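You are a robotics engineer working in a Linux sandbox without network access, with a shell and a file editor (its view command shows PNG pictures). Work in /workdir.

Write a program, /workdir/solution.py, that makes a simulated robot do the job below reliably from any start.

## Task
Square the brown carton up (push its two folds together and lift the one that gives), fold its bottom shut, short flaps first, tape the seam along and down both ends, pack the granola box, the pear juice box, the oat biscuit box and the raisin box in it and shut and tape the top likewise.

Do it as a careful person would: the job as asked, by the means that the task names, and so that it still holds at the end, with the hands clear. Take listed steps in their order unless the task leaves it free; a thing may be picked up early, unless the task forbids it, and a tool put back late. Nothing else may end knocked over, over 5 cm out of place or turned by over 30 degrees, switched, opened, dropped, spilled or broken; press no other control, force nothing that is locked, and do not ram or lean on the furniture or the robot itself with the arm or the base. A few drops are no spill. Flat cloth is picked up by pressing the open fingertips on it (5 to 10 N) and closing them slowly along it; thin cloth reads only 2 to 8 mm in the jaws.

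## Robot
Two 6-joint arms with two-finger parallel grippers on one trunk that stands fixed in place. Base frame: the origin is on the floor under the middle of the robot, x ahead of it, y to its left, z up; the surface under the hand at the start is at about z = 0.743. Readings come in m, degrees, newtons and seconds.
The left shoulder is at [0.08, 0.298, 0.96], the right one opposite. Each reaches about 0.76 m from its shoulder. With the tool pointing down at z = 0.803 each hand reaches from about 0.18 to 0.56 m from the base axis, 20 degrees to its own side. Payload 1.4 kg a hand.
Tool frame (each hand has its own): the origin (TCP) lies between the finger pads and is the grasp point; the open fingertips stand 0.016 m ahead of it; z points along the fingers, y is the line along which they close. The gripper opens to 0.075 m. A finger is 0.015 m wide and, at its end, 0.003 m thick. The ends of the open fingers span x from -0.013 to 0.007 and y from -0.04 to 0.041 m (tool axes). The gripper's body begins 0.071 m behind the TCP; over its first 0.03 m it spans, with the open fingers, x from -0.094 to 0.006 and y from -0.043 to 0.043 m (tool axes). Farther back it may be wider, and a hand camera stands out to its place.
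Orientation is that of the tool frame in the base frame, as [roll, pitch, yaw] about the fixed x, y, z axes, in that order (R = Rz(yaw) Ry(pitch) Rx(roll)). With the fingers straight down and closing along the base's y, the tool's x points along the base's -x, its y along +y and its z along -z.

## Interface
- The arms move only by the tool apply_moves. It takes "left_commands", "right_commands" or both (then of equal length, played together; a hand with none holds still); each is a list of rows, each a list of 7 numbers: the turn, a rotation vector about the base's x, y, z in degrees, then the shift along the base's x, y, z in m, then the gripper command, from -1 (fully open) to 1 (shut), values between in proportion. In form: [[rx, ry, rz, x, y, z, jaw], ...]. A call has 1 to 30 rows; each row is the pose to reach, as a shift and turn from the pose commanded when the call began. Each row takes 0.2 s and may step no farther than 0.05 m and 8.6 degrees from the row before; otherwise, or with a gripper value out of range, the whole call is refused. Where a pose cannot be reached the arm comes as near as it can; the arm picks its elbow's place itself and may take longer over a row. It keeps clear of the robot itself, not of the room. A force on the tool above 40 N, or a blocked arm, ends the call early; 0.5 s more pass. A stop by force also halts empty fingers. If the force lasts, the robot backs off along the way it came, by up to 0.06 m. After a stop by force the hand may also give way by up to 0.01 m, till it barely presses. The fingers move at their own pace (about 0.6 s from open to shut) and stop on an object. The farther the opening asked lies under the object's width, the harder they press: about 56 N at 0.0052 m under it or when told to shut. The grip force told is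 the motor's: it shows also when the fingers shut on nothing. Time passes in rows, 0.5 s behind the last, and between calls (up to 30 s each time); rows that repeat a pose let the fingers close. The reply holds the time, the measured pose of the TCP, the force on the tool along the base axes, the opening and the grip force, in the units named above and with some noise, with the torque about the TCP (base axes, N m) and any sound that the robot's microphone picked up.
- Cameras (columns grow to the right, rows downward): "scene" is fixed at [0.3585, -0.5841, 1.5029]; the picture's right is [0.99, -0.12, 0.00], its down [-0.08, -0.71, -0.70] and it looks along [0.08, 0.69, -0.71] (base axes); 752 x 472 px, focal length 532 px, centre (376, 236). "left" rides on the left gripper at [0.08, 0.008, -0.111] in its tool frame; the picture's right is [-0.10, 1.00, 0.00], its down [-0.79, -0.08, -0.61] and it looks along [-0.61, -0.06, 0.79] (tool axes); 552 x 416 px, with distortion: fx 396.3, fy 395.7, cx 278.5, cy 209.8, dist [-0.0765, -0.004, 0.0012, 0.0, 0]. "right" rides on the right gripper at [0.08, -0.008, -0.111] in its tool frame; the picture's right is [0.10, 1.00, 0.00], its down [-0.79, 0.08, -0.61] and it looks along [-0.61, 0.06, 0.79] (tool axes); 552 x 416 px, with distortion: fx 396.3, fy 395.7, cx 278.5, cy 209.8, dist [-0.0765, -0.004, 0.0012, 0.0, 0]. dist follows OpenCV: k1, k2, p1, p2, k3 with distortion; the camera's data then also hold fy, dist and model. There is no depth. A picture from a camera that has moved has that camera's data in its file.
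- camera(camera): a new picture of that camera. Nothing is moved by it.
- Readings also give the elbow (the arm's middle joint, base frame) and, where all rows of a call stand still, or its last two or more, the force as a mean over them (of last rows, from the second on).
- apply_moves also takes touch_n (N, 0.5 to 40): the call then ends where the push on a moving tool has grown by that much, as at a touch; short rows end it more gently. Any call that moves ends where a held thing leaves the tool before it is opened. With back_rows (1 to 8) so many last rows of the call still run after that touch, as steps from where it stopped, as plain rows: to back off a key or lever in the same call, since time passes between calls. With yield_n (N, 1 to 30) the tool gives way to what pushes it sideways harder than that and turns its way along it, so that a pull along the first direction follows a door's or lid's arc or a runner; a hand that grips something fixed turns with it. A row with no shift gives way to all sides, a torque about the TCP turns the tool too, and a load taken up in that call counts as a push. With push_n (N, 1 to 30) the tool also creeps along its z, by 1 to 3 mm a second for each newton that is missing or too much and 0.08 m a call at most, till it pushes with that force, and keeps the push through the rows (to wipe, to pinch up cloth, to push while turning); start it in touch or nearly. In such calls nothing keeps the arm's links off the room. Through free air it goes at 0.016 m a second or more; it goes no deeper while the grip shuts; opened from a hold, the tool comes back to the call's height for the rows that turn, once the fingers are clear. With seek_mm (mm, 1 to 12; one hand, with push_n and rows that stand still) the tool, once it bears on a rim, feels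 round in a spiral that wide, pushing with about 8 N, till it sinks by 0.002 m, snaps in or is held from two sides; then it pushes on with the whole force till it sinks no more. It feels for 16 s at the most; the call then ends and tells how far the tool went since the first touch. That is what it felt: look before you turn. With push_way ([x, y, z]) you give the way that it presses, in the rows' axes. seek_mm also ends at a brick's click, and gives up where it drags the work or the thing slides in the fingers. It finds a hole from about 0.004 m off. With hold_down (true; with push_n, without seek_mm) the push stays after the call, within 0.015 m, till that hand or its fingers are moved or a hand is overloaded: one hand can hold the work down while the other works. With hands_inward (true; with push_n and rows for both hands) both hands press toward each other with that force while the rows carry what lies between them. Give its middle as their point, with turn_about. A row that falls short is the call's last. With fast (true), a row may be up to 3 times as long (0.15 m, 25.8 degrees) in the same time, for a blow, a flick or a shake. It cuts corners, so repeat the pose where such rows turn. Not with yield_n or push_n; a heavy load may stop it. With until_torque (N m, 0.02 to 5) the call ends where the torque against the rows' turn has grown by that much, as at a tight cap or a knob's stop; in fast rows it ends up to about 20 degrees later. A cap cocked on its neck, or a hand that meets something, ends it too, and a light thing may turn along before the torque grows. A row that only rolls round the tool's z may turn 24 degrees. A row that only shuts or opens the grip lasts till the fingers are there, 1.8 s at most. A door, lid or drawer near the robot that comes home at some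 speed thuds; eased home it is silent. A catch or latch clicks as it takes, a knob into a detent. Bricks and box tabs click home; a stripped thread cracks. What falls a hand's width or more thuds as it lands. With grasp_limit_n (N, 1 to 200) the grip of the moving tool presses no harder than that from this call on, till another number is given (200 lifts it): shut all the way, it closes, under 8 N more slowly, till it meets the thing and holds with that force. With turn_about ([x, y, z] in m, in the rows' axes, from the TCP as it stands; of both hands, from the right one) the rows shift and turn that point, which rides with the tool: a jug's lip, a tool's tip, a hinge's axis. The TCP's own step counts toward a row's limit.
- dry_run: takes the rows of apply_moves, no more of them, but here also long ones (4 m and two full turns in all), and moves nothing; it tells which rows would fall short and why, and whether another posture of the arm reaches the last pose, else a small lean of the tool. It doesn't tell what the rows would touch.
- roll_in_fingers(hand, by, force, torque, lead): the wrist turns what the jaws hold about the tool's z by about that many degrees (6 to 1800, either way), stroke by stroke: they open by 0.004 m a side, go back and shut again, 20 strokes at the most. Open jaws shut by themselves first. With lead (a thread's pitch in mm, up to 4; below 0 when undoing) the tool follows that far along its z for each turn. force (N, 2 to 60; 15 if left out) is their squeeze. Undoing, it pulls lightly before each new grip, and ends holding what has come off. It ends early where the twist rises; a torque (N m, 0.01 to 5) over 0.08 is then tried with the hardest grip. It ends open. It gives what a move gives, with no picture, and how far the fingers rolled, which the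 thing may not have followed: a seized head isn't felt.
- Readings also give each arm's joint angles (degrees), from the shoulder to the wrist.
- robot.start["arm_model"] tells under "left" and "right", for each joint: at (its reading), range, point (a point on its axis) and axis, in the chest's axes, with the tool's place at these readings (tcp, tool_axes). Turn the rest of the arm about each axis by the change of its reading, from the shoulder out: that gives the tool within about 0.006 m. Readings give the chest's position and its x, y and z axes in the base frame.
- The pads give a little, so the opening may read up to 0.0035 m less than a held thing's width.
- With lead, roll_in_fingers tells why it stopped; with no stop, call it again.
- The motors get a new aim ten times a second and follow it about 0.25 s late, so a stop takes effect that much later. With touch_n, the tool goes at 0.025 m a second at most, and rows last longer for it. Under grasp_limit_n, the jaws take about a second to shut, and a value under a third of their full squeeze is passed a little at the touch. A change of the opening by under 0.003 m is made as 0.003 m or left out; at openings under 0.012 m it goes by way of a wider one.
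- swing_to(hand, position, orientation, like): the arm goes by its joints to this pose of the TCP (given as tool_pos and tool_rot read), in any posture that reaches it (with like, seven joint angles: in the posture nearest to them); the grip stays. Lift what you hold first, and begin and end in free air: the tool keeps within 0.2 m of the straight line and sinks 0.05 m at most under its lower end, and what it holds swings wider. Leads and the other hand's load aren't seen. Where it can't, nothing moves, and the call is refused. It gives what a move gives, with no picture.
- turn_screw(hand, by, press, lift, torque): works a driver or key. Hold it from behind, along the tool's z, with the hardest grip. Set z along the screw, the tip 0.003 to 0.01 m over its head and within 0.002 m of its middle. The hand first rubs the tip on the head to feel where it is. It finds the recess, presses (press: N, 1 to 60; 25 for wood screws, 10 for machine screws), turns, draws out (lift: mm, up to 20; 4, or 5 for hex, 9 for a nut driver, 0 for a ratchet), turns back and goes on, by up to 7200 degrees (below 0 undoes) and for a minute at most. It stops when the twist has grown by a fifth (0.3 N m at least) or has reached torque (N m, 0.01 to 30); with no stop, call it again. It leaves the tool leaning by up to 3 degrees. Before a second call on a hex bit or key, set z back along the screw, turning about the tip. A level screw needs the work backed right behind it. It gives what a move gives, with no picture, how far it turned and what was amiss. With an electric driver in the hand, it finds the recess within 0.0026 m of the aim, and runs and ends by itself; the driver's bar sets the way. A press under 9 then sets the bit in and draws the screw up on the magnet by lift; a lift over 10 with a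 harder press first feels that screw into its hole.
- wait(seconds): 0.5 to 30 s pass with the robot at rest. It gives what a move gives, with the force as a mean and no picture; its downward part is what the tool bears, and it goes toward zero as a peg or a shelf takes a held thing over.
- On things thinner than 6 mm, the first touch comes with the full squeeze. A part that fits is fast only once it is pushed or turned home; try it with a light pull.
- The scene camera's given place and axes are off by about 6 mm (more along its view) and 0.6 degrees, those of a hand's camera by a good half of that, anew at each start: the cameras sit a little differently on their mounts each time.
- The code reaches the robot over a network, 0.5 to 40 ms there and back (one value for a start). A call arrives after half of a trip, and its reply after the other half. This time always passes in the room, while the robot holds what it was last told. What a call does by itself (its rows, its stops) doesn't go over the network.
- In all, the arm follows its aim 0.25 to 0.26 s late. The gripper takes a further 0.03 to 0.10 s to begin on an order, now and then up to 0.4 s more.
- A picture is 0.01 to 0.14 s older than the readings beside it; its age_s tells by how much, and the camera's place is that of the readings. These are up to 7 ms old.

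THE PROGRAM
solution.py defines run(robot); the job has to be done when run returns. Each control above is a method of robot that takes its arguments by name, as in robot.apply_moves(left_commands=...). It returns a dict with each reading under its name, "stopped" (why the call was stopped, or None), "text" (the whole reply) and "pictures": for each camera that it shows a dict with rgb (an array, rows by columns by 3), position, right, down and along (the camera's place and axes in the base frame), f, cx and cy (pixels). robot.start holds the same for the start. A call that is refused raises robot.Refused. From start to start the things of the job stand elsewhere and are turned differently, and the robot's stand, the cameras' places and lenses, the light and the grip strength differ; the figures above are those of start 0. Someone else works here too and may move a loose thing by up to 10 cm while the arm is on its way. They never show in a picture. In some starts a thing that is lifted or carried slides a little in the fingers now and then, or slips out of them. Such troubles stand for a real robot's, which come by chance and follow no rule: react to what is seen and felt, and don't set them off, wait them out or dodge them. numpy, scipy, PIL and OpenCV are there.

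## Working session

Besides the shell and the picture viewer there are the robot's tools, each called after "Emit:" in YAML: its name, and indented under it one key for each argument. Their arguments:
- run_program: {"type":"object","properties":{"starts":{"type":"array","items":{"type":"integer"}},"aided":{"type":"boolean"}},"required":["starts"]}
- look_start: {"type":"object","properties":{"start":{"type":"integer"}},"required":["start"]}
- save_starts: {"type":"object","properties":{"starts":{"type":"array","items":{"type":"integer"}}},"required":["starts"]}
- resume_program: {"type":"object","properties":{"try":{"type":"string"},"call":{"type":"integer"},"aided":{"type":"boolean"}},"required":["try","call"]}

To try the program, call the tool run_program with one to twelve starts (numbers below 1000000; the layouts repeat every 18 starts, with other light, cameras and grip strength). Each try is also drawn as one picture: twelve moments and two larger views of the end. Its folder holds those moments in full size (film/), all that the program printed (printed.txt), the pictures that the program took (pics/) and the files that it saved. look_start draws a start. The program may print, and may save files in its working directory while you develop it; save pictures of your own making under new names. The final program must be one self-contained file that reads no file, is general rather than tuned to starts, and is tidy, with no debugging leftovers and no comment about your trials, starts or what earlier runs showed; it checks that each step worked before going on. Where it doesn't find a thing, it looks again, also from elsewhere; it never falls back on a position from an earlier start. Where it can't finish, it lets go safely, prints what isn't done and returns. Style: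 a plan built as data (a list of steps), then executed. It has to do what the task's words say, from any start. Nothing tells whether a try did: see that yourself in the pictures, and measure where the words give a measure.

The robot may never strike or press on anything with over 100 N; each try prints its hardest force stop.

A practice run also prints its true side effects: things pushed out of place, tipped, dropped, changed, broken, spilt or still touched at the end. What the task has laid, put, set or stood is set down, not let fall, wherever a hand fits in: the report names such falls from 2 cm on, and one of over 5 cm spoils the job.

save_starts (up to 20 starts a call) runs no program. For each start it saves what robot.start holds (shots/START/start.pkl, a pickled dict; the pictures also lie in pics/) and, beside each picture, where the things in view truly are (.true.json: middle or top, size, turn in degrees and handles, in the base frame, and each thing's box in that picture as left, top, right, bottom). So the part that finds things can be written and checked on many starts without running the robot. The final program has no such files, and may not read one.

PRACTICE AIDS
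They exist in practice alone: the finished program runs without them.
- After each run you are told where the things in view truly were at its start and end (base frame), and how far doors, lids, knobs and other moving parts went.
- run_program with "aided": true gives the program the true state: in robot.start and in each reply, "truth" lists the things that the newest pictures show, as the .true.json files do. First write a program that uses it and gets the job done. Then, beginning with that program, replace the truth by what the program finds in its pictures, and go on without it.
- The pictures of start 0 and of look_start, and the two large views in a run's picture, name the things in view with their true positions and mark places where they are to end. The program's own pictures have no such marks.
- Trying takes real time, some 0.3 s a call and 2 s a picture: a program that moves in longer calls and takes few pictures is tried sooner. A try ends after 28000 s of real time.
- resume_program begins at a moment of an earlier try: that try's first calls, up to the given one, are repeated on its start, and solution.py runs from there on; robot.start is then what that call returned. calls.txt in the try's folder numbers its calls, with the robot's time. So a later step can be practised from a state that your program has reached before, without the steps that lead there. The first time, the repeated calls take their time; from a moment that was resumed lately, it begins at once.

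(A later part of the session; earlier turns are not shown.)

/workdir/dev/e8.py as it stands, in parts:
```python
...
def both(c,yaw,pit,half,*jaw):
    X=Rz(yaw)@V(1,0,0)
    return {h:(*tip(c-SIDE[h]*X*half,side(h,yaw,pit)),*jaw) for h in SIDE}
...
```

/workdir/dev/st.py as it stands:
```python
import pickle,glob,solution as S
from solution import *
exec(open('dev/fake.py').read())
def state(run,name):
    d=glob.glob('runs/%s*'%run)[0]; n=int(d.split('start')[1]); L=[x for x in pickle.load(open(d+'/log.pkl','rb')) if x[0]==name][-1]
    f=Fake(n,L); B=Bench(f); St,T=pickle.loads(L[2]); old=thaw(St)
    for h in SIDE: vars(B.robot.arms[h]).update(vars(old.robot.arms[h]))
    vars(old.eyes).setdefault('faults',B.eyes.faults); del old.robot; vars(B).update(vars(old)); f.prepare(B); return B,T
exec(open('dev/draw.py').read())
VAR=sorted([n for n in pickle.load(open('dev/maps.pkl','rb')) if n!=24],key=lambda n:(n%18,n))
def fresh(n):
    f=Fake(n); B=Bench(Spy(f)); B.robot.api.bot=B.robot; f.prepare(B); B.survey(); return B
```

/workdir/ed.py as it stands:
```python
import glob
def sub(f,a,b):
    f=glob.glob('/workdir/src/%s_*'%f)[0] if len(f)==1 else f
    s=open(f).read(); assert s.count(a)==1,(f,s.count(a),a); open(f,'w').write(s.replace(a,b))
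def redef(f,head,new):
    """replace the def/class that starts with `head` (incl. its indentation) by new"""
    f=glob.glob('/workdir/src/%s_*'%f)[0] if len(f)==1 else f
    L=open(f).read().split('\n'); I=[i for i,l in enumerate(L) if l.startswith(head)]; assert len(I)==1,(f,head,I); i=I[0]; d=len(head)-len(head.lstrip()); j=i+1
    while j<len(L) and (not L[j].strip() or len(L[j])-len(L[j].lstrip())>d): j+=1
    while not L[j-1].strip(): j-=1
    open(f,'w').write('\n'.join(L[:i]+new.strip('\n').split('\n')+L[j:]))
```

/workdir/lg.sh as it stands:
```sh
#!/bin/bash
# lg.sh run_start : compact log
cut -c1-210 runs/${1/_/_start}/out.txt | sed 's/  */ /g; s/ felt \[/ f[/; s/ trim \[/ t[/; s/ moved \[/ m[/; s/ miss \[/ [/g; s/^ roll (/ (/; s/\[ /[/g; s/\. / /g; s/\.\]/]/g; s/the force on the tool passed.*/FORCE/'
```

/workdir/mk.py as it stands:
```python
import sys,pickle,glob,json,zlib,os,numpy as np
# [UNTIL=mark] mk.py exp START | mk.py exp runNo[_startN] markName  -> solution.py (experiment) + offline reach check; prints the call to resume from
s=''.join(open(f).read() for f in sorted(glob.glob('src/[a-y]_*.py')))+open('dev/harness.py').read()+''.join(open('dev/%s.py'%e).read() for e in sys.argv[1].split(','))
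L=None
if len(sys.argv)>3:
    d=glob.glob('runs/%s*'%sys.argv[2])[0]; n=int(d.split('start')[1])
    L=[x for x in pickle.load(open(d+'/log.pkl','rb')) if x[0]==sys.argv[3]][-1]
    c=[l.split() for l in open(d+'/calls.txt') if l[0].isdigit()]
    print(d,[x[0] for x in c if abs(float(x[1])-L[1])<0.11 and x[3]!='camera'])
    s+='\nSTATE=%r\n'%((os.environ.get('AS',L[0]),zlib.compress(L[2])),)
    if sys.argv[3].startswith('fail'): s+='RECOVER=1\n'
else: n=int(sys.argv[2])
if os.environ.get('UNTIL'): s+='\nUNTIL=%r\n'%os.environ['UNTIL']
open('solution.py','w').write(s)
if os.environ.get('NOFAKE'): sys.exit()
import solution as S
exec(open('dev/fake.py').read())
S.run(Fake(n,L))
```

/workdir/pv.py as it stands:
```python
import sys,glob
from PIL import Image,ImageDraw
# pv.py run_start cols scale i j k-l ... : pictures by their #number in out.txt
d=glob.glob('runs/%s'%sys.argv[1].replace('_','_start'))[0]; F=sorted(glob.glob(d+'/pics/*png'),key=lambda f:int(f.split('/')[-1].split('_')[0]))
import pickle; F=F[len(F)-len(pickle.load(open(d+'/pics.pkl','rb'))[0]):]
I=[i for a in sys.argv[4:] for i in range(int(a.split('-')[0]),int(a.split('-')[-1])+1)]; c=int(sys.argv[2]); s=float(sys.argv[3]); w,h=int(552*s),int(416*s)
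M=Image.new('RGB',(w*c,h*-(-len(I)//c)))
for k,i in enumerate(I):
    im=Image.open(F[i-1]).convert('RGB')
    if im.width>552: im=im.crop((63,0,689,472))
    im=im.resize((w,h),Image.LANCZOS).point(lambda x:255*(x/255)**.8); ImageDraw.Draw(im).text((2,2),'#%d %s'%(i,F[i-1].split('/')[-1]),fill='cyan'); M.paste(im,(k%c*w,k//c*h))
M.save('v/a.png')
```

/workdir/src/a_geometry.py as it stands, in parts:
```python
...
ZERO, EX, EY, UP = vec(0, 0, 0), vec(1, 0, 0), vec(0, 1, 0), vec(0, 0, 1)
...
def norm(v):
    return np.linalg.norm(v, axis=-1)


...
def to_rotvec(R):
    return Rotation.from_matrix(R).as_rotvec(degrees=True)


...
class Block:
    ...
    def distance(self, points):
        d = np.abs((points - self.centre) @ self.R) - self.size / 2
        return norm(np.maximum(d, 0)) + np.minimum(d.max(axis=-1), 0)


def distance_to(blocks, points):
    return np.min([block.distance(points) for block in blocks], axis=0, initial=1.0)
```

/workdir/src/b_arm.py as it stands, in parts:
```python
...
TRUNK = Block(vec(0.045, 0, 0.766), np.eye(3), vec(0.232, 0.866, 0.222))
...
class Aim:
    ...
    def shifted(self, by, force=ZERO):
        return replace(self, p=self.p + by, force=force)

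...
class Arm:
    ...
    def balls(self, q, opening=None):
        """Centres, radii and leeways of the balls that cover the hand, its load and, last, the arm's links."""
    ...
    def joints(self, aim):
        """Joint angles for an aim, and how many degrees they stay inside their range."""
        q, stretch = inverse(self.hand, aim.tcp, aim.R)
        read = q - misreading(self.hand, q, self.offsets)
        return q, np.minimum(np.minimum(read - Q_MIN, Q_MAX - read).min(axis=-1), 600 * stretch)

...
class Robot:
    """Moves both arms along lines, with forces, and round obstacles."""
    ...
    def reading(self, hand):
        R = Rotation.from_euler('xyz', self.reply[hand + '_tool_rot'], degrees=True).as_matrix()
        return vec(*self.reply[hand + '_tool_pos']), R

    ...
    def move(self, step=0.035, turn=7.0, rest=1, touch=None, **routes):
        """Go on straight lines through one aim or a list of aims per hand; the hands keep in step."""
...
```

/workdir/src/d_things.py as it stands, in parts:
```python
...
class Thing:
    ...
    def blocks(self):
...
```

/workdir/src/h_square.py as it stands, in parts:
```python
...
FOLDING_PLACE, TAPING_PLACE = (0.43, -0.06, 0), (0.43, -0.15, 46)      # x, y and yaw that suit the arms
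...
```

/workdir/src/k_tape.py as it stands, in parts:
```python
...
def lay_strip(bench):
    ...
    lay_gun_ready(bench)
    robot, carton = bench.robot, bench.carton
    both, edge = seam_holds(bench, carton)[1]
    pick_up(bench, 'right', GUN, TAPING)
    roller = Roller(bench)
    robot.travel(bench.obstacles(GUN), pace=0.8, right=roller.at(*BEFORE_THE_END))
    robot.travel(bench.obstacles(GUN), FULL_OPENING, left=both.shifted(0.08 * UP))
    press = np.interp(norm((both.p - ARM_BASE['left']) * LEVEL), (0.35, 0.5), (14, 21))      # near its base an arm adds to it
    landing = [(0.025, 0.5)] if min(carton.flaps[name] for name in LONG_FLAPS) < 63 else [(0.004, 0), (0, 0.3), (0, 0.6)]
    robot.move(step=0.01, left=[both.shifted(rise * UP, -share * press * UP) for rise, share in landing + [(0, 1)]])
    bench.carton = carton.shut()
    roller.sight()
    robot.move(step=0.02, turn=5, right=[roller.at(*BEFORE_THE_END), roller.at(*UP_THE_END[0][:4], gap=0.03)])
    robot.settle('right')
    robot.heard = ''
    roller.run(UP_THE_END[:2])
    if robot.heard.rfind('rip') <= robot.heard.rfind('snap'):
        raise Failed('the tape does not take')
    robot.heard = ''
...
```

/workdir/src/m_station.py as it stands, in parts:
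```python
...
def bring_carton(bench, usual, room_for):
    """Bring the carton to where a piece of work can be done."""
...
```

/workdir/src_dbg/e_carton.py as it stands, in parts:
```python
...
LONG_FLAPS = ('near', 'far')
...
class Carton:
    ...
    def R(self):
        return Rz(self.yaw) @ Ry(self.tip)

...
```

```bash
cd /workdir && sed -n 1,200p runs/137_start215/calls.txt | awk '$2>1395 && $2<1410 || $2>1437 && $2<1447' | tr '\n' ';'; python3 pv.py 137_215 3 0.8 7 8 10 11 13 16; ls runs/137_start215; grep -n "class Spy" -A32 dev/harness.py | cut -c1-220
```

```text
calls.txt
film
film.png
log.pkl
out.txt
pics
pics.pkl
printed.txt
solution.py
16:class Spy:
17-    """logs calls, keeps truth"""
18-    def __init__(s,api):
19-        s.api=api; s.Refused=api.Refused; s.start=api.start; s.T={}; s.fresh={}; s.now={}; s.log=[]; s.bot=None; s.verbose=False; s.pics=[]; s.looks=[]; s.fake=type(api).__name__=='Fake'
20-        if 'left_tool_pos' not in s.start: s.start=api.wait(seconds=0.5)
21-        s.note(s.start); s.t=s.start['time_s']
22-    def note(s,r):
23-        s.fresh={x['name']:x for x in r.get('truth') or []}; s.T.update(s.fresh)
24-    def camera(s,**k):
25-        r=s.api.camera(**k); s.note(r); s.now.update(s.fresh); s.pics.append([k['camera'],s.t,dict(s.fresh)]); return r
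26-    def __getattr__(s,n):
27-        def f(**k):
28-            r=getattr(s.api,n)(**k); s.t=r.get('time_s',s.t); s.now={}
29-            ex=[l for l in r['text'].split('\n') if not l.startswith(('left_','right_','chest','time_s','left joints','right joints','stops so far'))]
30-            if ex and 'heard: rip' not in ex[0]: print('   !! %.1f'%s.t,n,ex)
31-            if n=='apply_moves' and s.verbose and not s.fake:
32-                for h in SIDE:
33-                    if h+'_commands' in k:
34-                        a=s.bot.arms[h]; s.bot.reply=r; p=s.bot.place(h)
35-                        print('  t=%.1f'%s.t,h[0],p,'err',((p-a.aim.p)*1000).round(),'F',np.round(r[h+'_wrist_force']),'op',r[h+'_opening'])
36-            return r
37-        return f
38-def mark(B,name):
39-    a=B.robot.api; a.log.append((name,a.t,_pk.dumps((freeze(B),a.T)))); print('== mark',name,a.t,'cpu %.0f'%(_time.process_time()-_T0))
40-def truth_of(T,c):
41-    """true centre (xy), yaw, skew near the believed carton c"""
42-    g=lambda n:T.get('brown carton'+n); P=lambda n:vec(*g(n)['centre']); o={}
43-    for a,b in (('',' back wall'),(' left wall',' right wall')):
44-        if g(a) and g(b): o['p']=(P(a)+P(b))/2
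45-    for n in (' left wall',' right wall'):
46-        if g(n) and 'now' in g(n): o['wall']=g(n)['now']
47-    if g(' back wall') and 'wall' not in o: o['wall']=180-g(' back wall')['now']
48-    for n in (' front top flap',' back top flap',' front bottom flap',' back bottom flap'):
```

View /workdir/v/a.png

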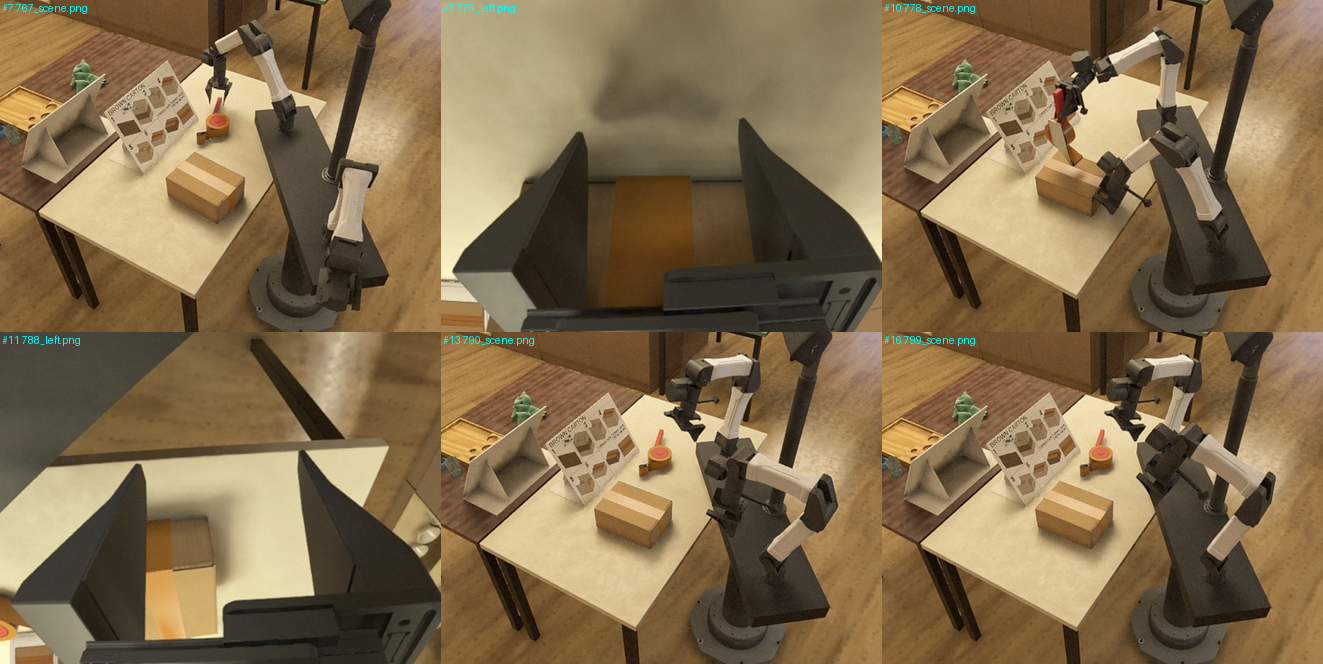

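```bash
cd /workdir && python3 - <<'E'
exec(open('ed.py').read())
sub('k',"""    landing = [(0.025, 0.5)] if min(carton.flaps[name] for name in LONG_FLAPS) < 63 else [(0.004, 0), (0, 0.3), (0, 0.6)]
    robot.move(step=0.01, left=[both.shifted(rise * UP, -share * press * UP) for rise, share in landing + [(0, 1)]])
""","""    sprung = min(carton.flaps[name] for name in LONG_FLAPS) < 63
    landing = [(0.025, 0.5), (0, 1)] if sprung else [(0.008 * (k - 1), k ** 2) for k in np.linspace(0, 1, 12)]
    robot.move(step=0.01, left=[both.shifted(rise * UP, -share * press * UP) for rise, share in landing])
""")
E
python3 mk.py p 14 | tail -1; cat > dev/t.py <<'E'
exec(open('dev/st.py').read())
B=state('137_start215','rec2')[0]; R=B.robot
old=R.play
def play(paths,*a,**k):
    print('play',{h:len(p) for h,p in paths.items()})
    if 'left' in paths and len(paths['left'])>12:
        arm=R.arms['left']
        for i,aim in enumerate(paths['left']):
            q=arm.joints(aim)[0]; c,r,_=arm.balls(q)
            print(i+1,q.round(),aim.p.round(3),'trunk %.3f table %.3f carton %.3f'%((TRUNK.distance(c)-r).min(),(c[:,2]-r).min()-B.z,(distance_to(B.carton.blocks(),c)-r).min()))
        raise SystemExit
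    return old(paths,*a,**k)
R.play=play
bring_carton(B,TAPING_PLACE,room_to_tape)
E
python3 -c "exec(open('dev/t.py').read())"
```

```text
kinematics ok, cpu 31
  > choose_station (0.47 -0.10 54) -> (0.43 -0.07 46) spare 0.018 
  > plan_shift (0.47 -0.10 54) -> (0.43 -0.07 46)
play {'left': 15, 'right': 14}
1 [-42.  -7.  83.  83.   4.   3.] [0.246 0.123 1.102] trunk 0.143 table 0.275 carton 0.289
2 [-39.  -2.  80.  80.   9.   6.] [0.27  0.1   1.092] trunk 0.144 table 0.276 carton 0.260
3 [-37.   4.  78.  77.  14.   9.] [0.295 0.08  1.081] trunk 0.143 table 0.276 carton 0.232
4 [-35.  10.  75.  74.  19.  13.] [0.321 0.062 1.067] trunk 0.142 table 0.274 carton 0.205
5 [-33.  16.  72.  71.  24.  16.] [0.348 0.047 1.051] trunk 0.139 table 0.272 carton 0.180
6 [-30.  22.  69.  68.  30.  19.] [0.376 0.035 1.033] trunk 0.136 table 0.268 carton 0.157
7 [-28.  28.  67.  65.  35.  22.] [0.403 0.026 1.013] trunk 0.131 table 0.256 carton 0.139
8 [-26.  34.  64.  62.  40.  26.] [0.43  0.02  0.992] trunk 0.126 table 0.235 carton 0.122
9 [-23.  40.  61.  59.  45.  29.] [0.455 0.017 0.969] trunk 0.119 table 0.212 carton 0.103
10 [-21.  46.  59.  56.  50.  32.] [0.479 0.017 0.944] trunk 0.112 table 0.189 carton 0.084
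11 [-19.  51.  56.  53.  55.  36.] [0.501 0.02  0.919] trunk 0.104 table 0.153 carton 0.063
12 [-17.  57.  53.  50.  61.  39.] [0.521 0.026 0.892] trunk 0.095 table 0.114 carton 0.049
13 [-17.  62.  49.  48.  61.  36.] [0.53  0.018 0.87 ] trunk 0.087 table 0.090 carton 0.034
14 [-17.  68.  45.  46.  62.  32.] [0.537 0.011 0.846] trunk 0.079 table 0.066 carton 0.026
15 [-17.  73.  42.  43.  63.  29.] [ 0.542 -0.011  0.817] trunk 0.070 table 0.041 carton 0.024
```

```bash
cd /workdir && AS=longs2 NOFAKE=1 python3 mk.py p 135_start215 fail3
```

```text
runs/135_start215 ['691']
```

Emit:
resume_program:
  try: "135_start215"
  call: 691
  aided: true

```text
start 215: the program ran to its end; ended at 1598 s after 124 calls; force stops 0; side effects: none; picture: runs/138_start215/film.png
truly, at the start (base frame, m): brown carton middle [0.381, -0.224, 0.747], turned -114.0 degrees; granola box middle [0.347, 0.036, 0.764], turned -151.0 degrees; brown carton inside top [0.34, -0.206, 0.834], turned -114.0 degrees; pear juice box middle [0.59, 0.128, 0.764], turned 142.0 degrees; oat biscuit box middle [0.556, -0.1, 0.761], turned -27.0 degrees; raisin box middle [0.64, -0.013, 0.758], turned -157.0 degrees; brown carton front bottom flap middle [0.295, -0.186, 0.747], turned to 0.0 degrees (shut 90.0, open 0.0); brown carton back bottom flap middle [0.226, -0.341, 0.757], turned to 0.0 degrees (shut 90.0, open 0.0); brown carton left bottom flap middle [0.313, -0.155, 0.754], turned to 0.0 degrees (shut 90.0, open 0.0); brown carton back wall middle [0.312, -0.379, 0.757], turned to 178.0 degrees (shut 90.0, open 0.0); brown carton left wall middle [0.395, -0.192, 0.754], turned to 2.0 degrees (shut 90.0, open 0.0); brown carton front top flap middle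 [0.466, -0.262, 0.747], turned to 0.0 degrees (shut 90.0, open 0.0); brown carton left top flap middle [0.477, -0.228, 0.754], turned to 0.0 degrees (shut 90.0, open 0.0); brown carton back top flap middle [0.398, -0.417, 0.757], turned to 0.0 degrees (shut 90.0, open 0.0); leaflet middle [0.605, -0.444, 0.878], turned -128.0 degrees; red tape gun middle [0.108, -0.58, 0.775], turned -55.0 degrees
truly, at the end (base frame, m): brown carton middle [0.491, -0.008, 0.798], turned -45.0 degrees; red tape gun middle [0.115, -0.577, 0.775], turned -60.0 degrees
truly, parts that move: brown carton front bottom flap turns from 90 (shut) to 0 (open) degrees: 0 at the start, 0 to 90 on the way, 90 at the end; brown carton back bottom flap turns from 90 (shut) to 0 (open) degrees: 0 at the start, 0 to 90 on the way, 90 at the end; brown carton left bottom flap turns from 90 (shut) to 0 (open) degrees: 0 at the start, 0 to 0 on the way, 0 at the end; brown carton back wall turns from 90 (shut) to 0 (open) degrees: 178 at the start, 90.3 to 178 on the way, 90.3 at the end; brown carton left wall turns from 90 (shut) to 0 (open) degrees: 2 at the start, 2 to 89.7 on the way, 89.7 at the end; brown carton front top flap turns from 90 (shut) to 0 (open) degrees: 0 at the start, 0 to 90.3 on the way, 90.2 at the end; brown carton left top flap turns from 90 (shut) to 0 (open) degrees: 0 at the start, 0 to 90 on the way, 89.9 at the end; brown carton back top flap turns from 90 (shut) to 0 (open) degrees: 0 at the start, 0 to 90.2 on the way, 90.2 at the end
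```

```bash
cd /workdir && ./lg.sh 138_215 | grep -v "^ (" | cut -c1-150 | head -44; python3 pv.py 138_215 3 0.7 8 11 13
```

```text
== mark fail1 1344.2 cpu 0
 > put_down (0.32 -0.49 71)
 !! 1360.2 apply_moves ['heard: snap']
 see#3 t=1374 [0.427 -0.072] yaw 46 skew 0 n70 f77 l90 r88 sup 0.62/75 | err [-1 0 -1] 0 wall 89.7 bt=90 ft=90 lt=90 rt=90
== mark rec1 1374.2 cpu 1
 > choose_station (0.43 -0.07 46) -> (0.43 -0.07 46) spare 0.019 
 > pick_up tape gun (0.32 -0.49 71) off -0.060 dip 80
 spot True tape -1,7,0 | z -7
 spot True tape -2,7,1 | z -7
 see#10 t=1410 [0.45 -0.082] yaw 50 skew 0 n90 f90 l90 r90 sup 0.52/21 | err [-5 8 -1] 0 wall 89.7 bb=90 bt=90 fb=90 ft=90 lt=90
tape the top: the tape gun sits askew in the jaws
== mark fail2 1409.7 cpu 5
 > put_down (0.32 -0.49 71)
 see#13 t=1435 [0.456 -0.089] yaw 50 skew 0 n71 f77 l91 r87 sup 0.63/72 | err [0 1 -1] 0 wall 89.7 bt=90 ft=90 lt=90 rt=90
== mark rec2 1434.8 cpu 6
 > choose_station (0.46 -0.09 50) -> (0.43 -0.07 46) spare 0.018 
 > plan_shift (0.46 -0.09 50) -> (0.43 -0.07 46)
 !! 1440.3 apply_moves ["left hand out of reach, approached as far as the arm can: row 17 (row 17: the arm would meet the robot's body; short by 0.01 
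 see#16 t=1456 [0.427 -0.068] yaw 45 skew 1 n71 f78 l91 r87 sup 0.57/87 | err [-1 1 -1] 0 wall 89.7 bt=90 ft=90 lt=90 rt=90
 > pick_up tape gun (0.32 -0.49 71) off -0.060 dip 80
 spot True tape -0,7,0 | z -7
 spot True tape -1,7,0 | z -7
 see#23 t=1491 [0.427 -0.068] yaw 44 skew 1 n90 f90 l90 r90 sup 0.53/43 | err [-1 1 -1] -0 wall 89.7 bt=90 ft=90 lt=90
 sight [-2 -0 4]
 !! 1498.9 apply_moves ['heard: snap, rip']
 !! 1531.1 apply_moves ['heard: snap, rip']
 !! 1532.6 apply_moves ['heard: snap, rip']
 > put_down (0.32 -0.49 71)
 !! 1549.3 apply_moves ['heard: snap']
 see#26 t=1566 [0.43 -0.07] yaw 45 skew 0 n90 f90 l90 r90 sup 0.56/78 | err [1 0 -1] 0 wall 89.7 bt=90 ft=90 lt=90 rt=90
 > tape_contrast 72 71 70 68 68 71 68 68 67 67 67 65 67 69 70 67 68 68 66 81 76 74
== mark tape2 1565.6 cpu 12
 > pick_up tape gun (0.32 -0.49 71) off -0.080 dip 78
 spot True tape 2,6,1 | z -7
 spot True tape 3,8,1 | z -7
 > put_down (0.11 -0.58 -55)
== mark home 1595.4 cpu 15
== mark clear 1597.5 cpu 15
== mark end 1597.5 cpu 15
```

View /workdir/v/a.png

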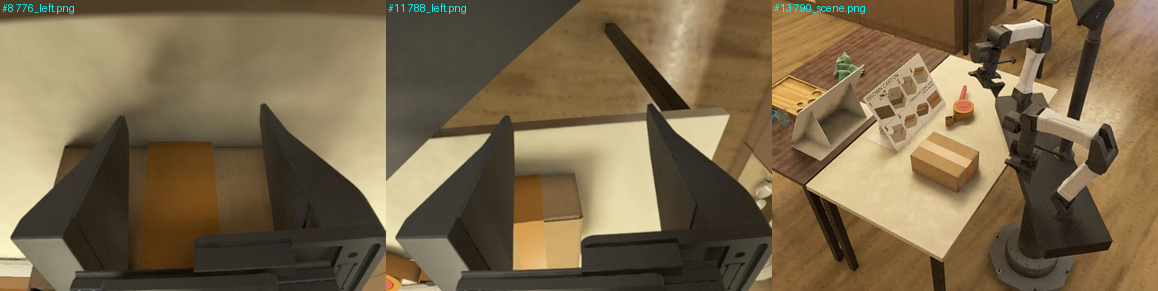

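```bash
cd /workdir && python3 - <<'E'
exec(open('ed.py').read())
sub('dev/harness.py',"            r=getattr(s.api,n)(**k); s.t=r.get('time_s',s.t); s.now={}\n","""            try: r=getattr(s.api,n)(**k)
            except s.Refused as e: print('   !! %.1f'%s.t,n,'REFUSED',k.get('hand'),str(e)[:200]); raise
            s.t=r.get('time_s',s.t); s.now={}
""")
E
tail -30 dev/harness.py | cut -c1-250; cat dev/p.py | cut -c1-250
```

```text
    mark(B,'fail%d'%k); _recover(B); mark(B,'rec%d'%k)

_spot=Bench.spot
def _s(B,name,views):
    r=_spot(B,name,views); print('   spot',r,errs_of(B,name)); return r
Bench.spot=_s
_reaches=Roller.reaches
def _r(r,m):
    aim,f=r.at(*m),r.felt; ok=_reaches(r,m); B=r.bench
    if not B.robot.api.fake:
        mm=lambda v:(v@B.carton.R*1000).round().astype(int)
        print('   roll',m,ok,'miss',mm(B.robot.place('right')-aim.p-f),'felt',mm(r.felt),'trim',mm(r.trim),'FL',np.round(B.robot.reply['left_wrist_force']),B.robot.heard[getattr(r,'n',0):].replace('heard:','')); r.n=len(B.robot.heard)
    return ok
Roller.reaches=_r
_sight=Roller.sight
def _si(r):
    p=r.point; _sight(r); print('      sight',((r.bench.robot.aim('right').R@(r.point-p))@r.bench.carton.R*1000).round())
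Roller.sight=_si
traced('tape_contrast',lambda r,*a:' '.join('%d'%round(100*x) for x in r),True)
_pack=pack_a_box
def _p(B):
    _pack(B)
    if not B.robot.api.fake: packed_report(B)
PLAN=[(w,_p if f is _pack else f) for w,f in PLAN]
_share=share_inside
def share_inside(B,name):
    if B.robot.api.fake:
        try: _share(B,name)
        except AttributeError: return 1
    r=_share(B,name); print('   inside #%d %s %.3f'%(len(B.robot.api.pics),name,r)); return r
```

```bash
cd /workdir && cat >> dev/harness.py <<'E'
_travel=Robot.travel
GAPS=[]
def _tr(r,obstacles,opening=None,pace=1.0,**goals):
    _travel(r,obstacles,opening,pace,**goals)
    if r.api.fake: return
    for h in goals:
        p,R=r.reading(h); c=r.arms[h].command; d=p-c.p; a=norm(to_rotvec(R@c.R.T)); GAPS.append((norm(d),a,r.arms[h].weight))
        if norm(d)>.025 or a>7: print('   gap %.1f'%r.api.t,h,(d*1000).round(),'%.1f deg'%a,'load',r.arms[h].weight)
Robot.travel=_tr
E
UNTIL=tape2 AS=longs2 NOFAKE=1 python3 mk.py p 135_start215 fail3; sed -n 682,694p runs/135_start215/calls.txt
```

```text
runs/135_start215 ['691']
682 1336.0 s apply_moves
683 1338.0 s apply_moves
684 1338.7 s apply_moves
685 1339.8 s apply_moves
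686 1340.6 s apply_moves
687 1341.3 s apply_moves
688 1342.0 s apply_moves
689 1342.8 s apply_moves
690 1343.5 s apply_moves
691 1344.3 s swing_to
692 1350.1 s apply_moves
693 1353.5 s apply_moves
694 1360.3 s apply_moves
```

Emit:
resume_program:
  try: "135_start215"
  call: 691
  aided: true

```text
start 215: the program ran to its end; ended at 1566 s after 108 calls; force stops 0; side effects: none; picture: runs/139_start215/film.png
truly, at the start (base frame, m): brown carton middle [0.381, -0.224, 0.747], turned -114.0 degrees; granola box middle [0.347, 0.036, 0.764], turned -151.0 degrees; brown carton inside top [0.34, -0.206, 0.834], turned -114.0 degrees; pear juice box middle [0.59, 0.128, 0.764], turned 142.0 degrees; oat biscuit box middle [0.556, -0.1, 0.761], turned -27.0 degrees; raisin box middle [0.64, -0.013, 0.758], turned -157.0 degrees; brown carton front bottom flap middle [0.295, -0.186, 0.747], turned to 0.0 degrees (shut 90.0, open 0.0); brown carton back bottom flap middle [0.226, -0.341, 0.757], turned to 0.0 degrees (shut 90.0, open 0.0); brown carton left bottom flap middle [0.313, -0.155, 0.754], turned to 0.0 degrees (shut 90.0, open 0.0); brown carton back wall middle [0.312, -0.379, 0.757], turned to 178.0 degrees (shut 90.0, open 0.0); brown carton left wall middle [0.395, -0.192, 0.754], turned to 2.0 degrees (shut 90.0, open 0.0); brown carton front top flap middle [0.466, -0.262, 0.747], turned to 0.0 degrees (shut 90.0, open 0.0); brown carton left top flap middle [0.477, -0.228, 0.754], turned to 0.0 degrees (shut 90.0, open 0.0); brown carton back top flap middle [0.398, -0.417, 0.757], turned to 0.0 degrees (shut 90.0, open 0.0); leaflet middle [0.605, -0.444, 0.878], turned -128.0 degrees; red tape gun middle [0.108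, -0.58, 0.775], turned -55.0 degrees
truly, at the end (base frame, m): brown carton middle [0.491, -0.01, 0.798], turned -45.0 degrees; brown carton back top flap middle [0.4, -0.103, 0.848], turned to 90.2 degrees (shut 90.0, open 0.0); brown carton left top flap middle [0.375, -0.016, 0.845], turned to 90.0 degrees (shut 90.0, open 0.0); brown carton back wall middle [0.369, -0.133, 0.798], turned to 90.3 degrees (shut 90.0, open 0.0); brown carton left wall middle [0.344, 0.015, 0.798], turned to 89.7 degrees (shut 90.0, open 0.0); brown carton right top flap middle [0.486, -0.127, 0.845], turned to 90.0 degrees (shut 90.0, open 0.0); brown carton front top flap middle [0.461, -0.04, 0.848], turned to 90.2 degrees (shut 90.0, open 0.0); brown carton right wall middle [0.516, -0.158, 0.798], turned to 89.7 degrees (shut 90.0, open 0.0)
truly, parts that move: brown carton front bottom flap turns from 90 (shut) to 0 (open) degrees: 0 at the start, 0 to 90 on the way, 90 at the end; brown carton back bottom flap turns from 90 (shut) to 0 (open) degrees: 0 at the start, 0 to 90 on the way, 90 at the end; brown carton left bottom flap turns from 90 (shut) to 0 (open) degrees: 0 at the start, 0 to 89.7 on the way, 89.7 at the end; brown carton back wall turns from 90 (shut) to 0 (open) degrees: 178 at the start, 90.3 to 178 on the way, 90.3 at the end; brown carton left wall turns from 90 (shut) to 0 (open) degrees: 2 at the start, 2 to 89.7 on the way, 89.7 at the end; brown carton front top flap turns from 90 (shut) to 0 (open) degrees: 0 at the start, 0 to 90.3 on the way, 90.2 at the end; brown carton left top flap turns from 90 (shut) to 0 (open) degrees: 0 at the start, 0 to 90 on the way, 90 at the end; brown carton back top flap turns from 90 (shut) to 0 (open) degrees: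 0 at the start, 0 to 90.3 on the way, 90.2 at the end
```

```bash
cd /workdir && ./lg.sh 139_215 | grep -v "^ (" | cut -c1-150 | head -34
```

```text
== mark fail1 1344.2 cpu 0
 > put_down (0.32 -0.49 71)
 !! 1360.5 apply_moves ['heard: snap']
 gap 1374.3 left [-38 53 -86] 21.7 deg load 0.0
 see#3 t=1374 [0.427 -0.072] yaw 46 skew 0 n70 f77 l91 r88 sup 0.62/75 | err [-1 0 -1] 0 wall 89.7 bt=90 ft=90 lt=90 rt=90
== mark rec1 1374.3 cpu 1
 > choose_station (0.43 -0.07 46) -> (0.43 -0.07 46) spare 0.019 
 > pick_up tape gun (0.32 -0.49 71) off -0.060 dip 80
 gap 1379.7 left [-43 47 -87] 22.4 deg load 0.0
 spot True tape -1,7,0 | z -7
 spot True tape -1,7,0 | z -7
 gap 1401.9 left [-41 55 -79] 21.5 deg load 0.0
 see#10 t=1410 [0.45 -0.083] yaw 49 skew 0 n90 f90 l90 r90 sup 0.52/21 | err [-5 8 -1] -0 wall 89.7 bb=90 bt=90 fb=90 ft=90 lb=90 lt=90 rt=90
tape the top: the tape gun sits askew in the jaws
== mark fail2 1409.9 cpu 6
 > put_down (0.32 -0.49 70)
 gap 1435.2 left [-43 53 -94] 23.0 deg load 0.0
 see#13 t=1435 [0.456 -0.09 ] yaw 49 skew 1 n70 f77 l91 r87 sup 0.63/71 | err [-0 1 -1] 0 wall 89.7 bt=90 ft=90 lt=90 rt=90
== mark rec2 1435.2 cpu 6
 > choose_station (0.46 -0.09 49) -> (0.43 -0.07 46) spare 0.018 
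 > plan_shift (0.46 -0.09 49) -> (0.43 -0.07 46)
 !! 1440.7 apply_moves ["left hand out of reach, approached as far as the arm can: row 17 (row 17: the arm would meet the robot's body; short by 0.01 
 see#16 t=1456 [0.427 -0.069] yaw 45 skew 1 n71 f78 l90 r87 sup 0.57/88 | err [-0 1 -1] 0 wall 89.7 bt=90 ft=90 lt=90 rt=90
 > pick_up tape gun (0.32 -0.49 70) off -0.060 dip 80
 spot True tape -1,8,1 | z -7
 spot True tape -0,6,1 | z -7
 gap 1478.5 right [-6 -4 -33] 7.3 deg load 3.5
 see#23 t=1491 [0.428 -0.07 ] yaw 44 skew 1 n90 f90 l90 r90 sup 0.53/42 | err [-1 1 -1] -0 wall 89.7 bt=90 ft=90 lt=90
 sight [-4 -0 4]
 !! 1498.8 apply_moves ['heard: snap, rip']
 !! 1532.7 apply_moves ['heard: snap, rip']
 > put_down (0.31 -0.49 71)
 !! 1549.4 apply_moves ['heard: snap']
 see#26 t=1566 [0.43 -0.071] yaw 45 skew 0 n90 f90 l90 r90 sup 0.54/75 | err [0 1 -1] 0 wall 89.7 bt=90 ft=90 lt=90 rt=90
```

```bash
cd /workdir && grep -n "^class Arm" -A22 src/b_arm.py; grep -n "stay(\|start_from\|halt(" src/*.py dev/harness.py dev/fake.py | cut -c1-170
```

```text
126:class Arm:
127-    """What is known of one arm: its aim, its last command and what it carries."""
128-
129-    def __init__(self, hand):
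130-        self.hand = hand
131-        self.opening = FULL_OPENING
132-        self.offsets = np.zeros(6)                 # of the joints, from their readings
133-        self.aim = self.q = self.command = self.drag = self.trim = None
134-        self.weight = self.weight_at = self.load_balls = None
135-        self.carry()
136-
137-    def start_from(self, p, R):
138-        self.q = really(self.hand, inverse(self.hand, p, R)[0], self.offsets)
139-        self.command, self.aim = Aim(p, R, point=ZERO), self.aim_at(self.q)
140-        self.drag, self.trim = np.zeros(6), np.zeros(6)
141-
142-    def carry(self, weight=0.0, weight_at=ZERO, balls=()):
143-        self.weight, self.weight_at, self.load_balls = weight, weight_at, np.reshape(balls, (-1, 5))
144-
145-    def balls(self, q, opening=None):
146-        """Centres, radii and leeways of the balls that cover the hand, its load and, last, the arm's links."""
147-        tool = np.vstack([hand_balls(self.opening if opening is None else opening), self.load_balls])
148-        shoulder, elbow, wrist, knuckle, R = joint_places(self.hand, q)
src/b_arm.py:137:    def start_from(self, p, R):
src/b_arm.py:206:            arm.start_from(*self.reading(hand))
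src/b_arm.py:246:        self.halt('they do not get on')
src/b_arm.py:263:            self.halt(stopped or 'a pose is out of reach')
src/b_arm.py:267:                arm.command = Aim(*self.stay(hand), point=ZERO)
src/b_arm.py:272:    def halt(self, why):
src/b_arm.py:275:            arm.start_from(*self.stay(hand))
src/b_arm.py:278:    def stay(self, hand):
src/f_bench.py:97:            arm.start_from(arm.command.p, arm.command.R)
src/h_square.py:37:            robot.halt('they no longer push')
dev/fake.py:12:            for a,o in zip(B.robot.arms.values(),s.offsets): a.offsets=S.vec(*o); a.start_from(a.command.p,a.command.R)
```

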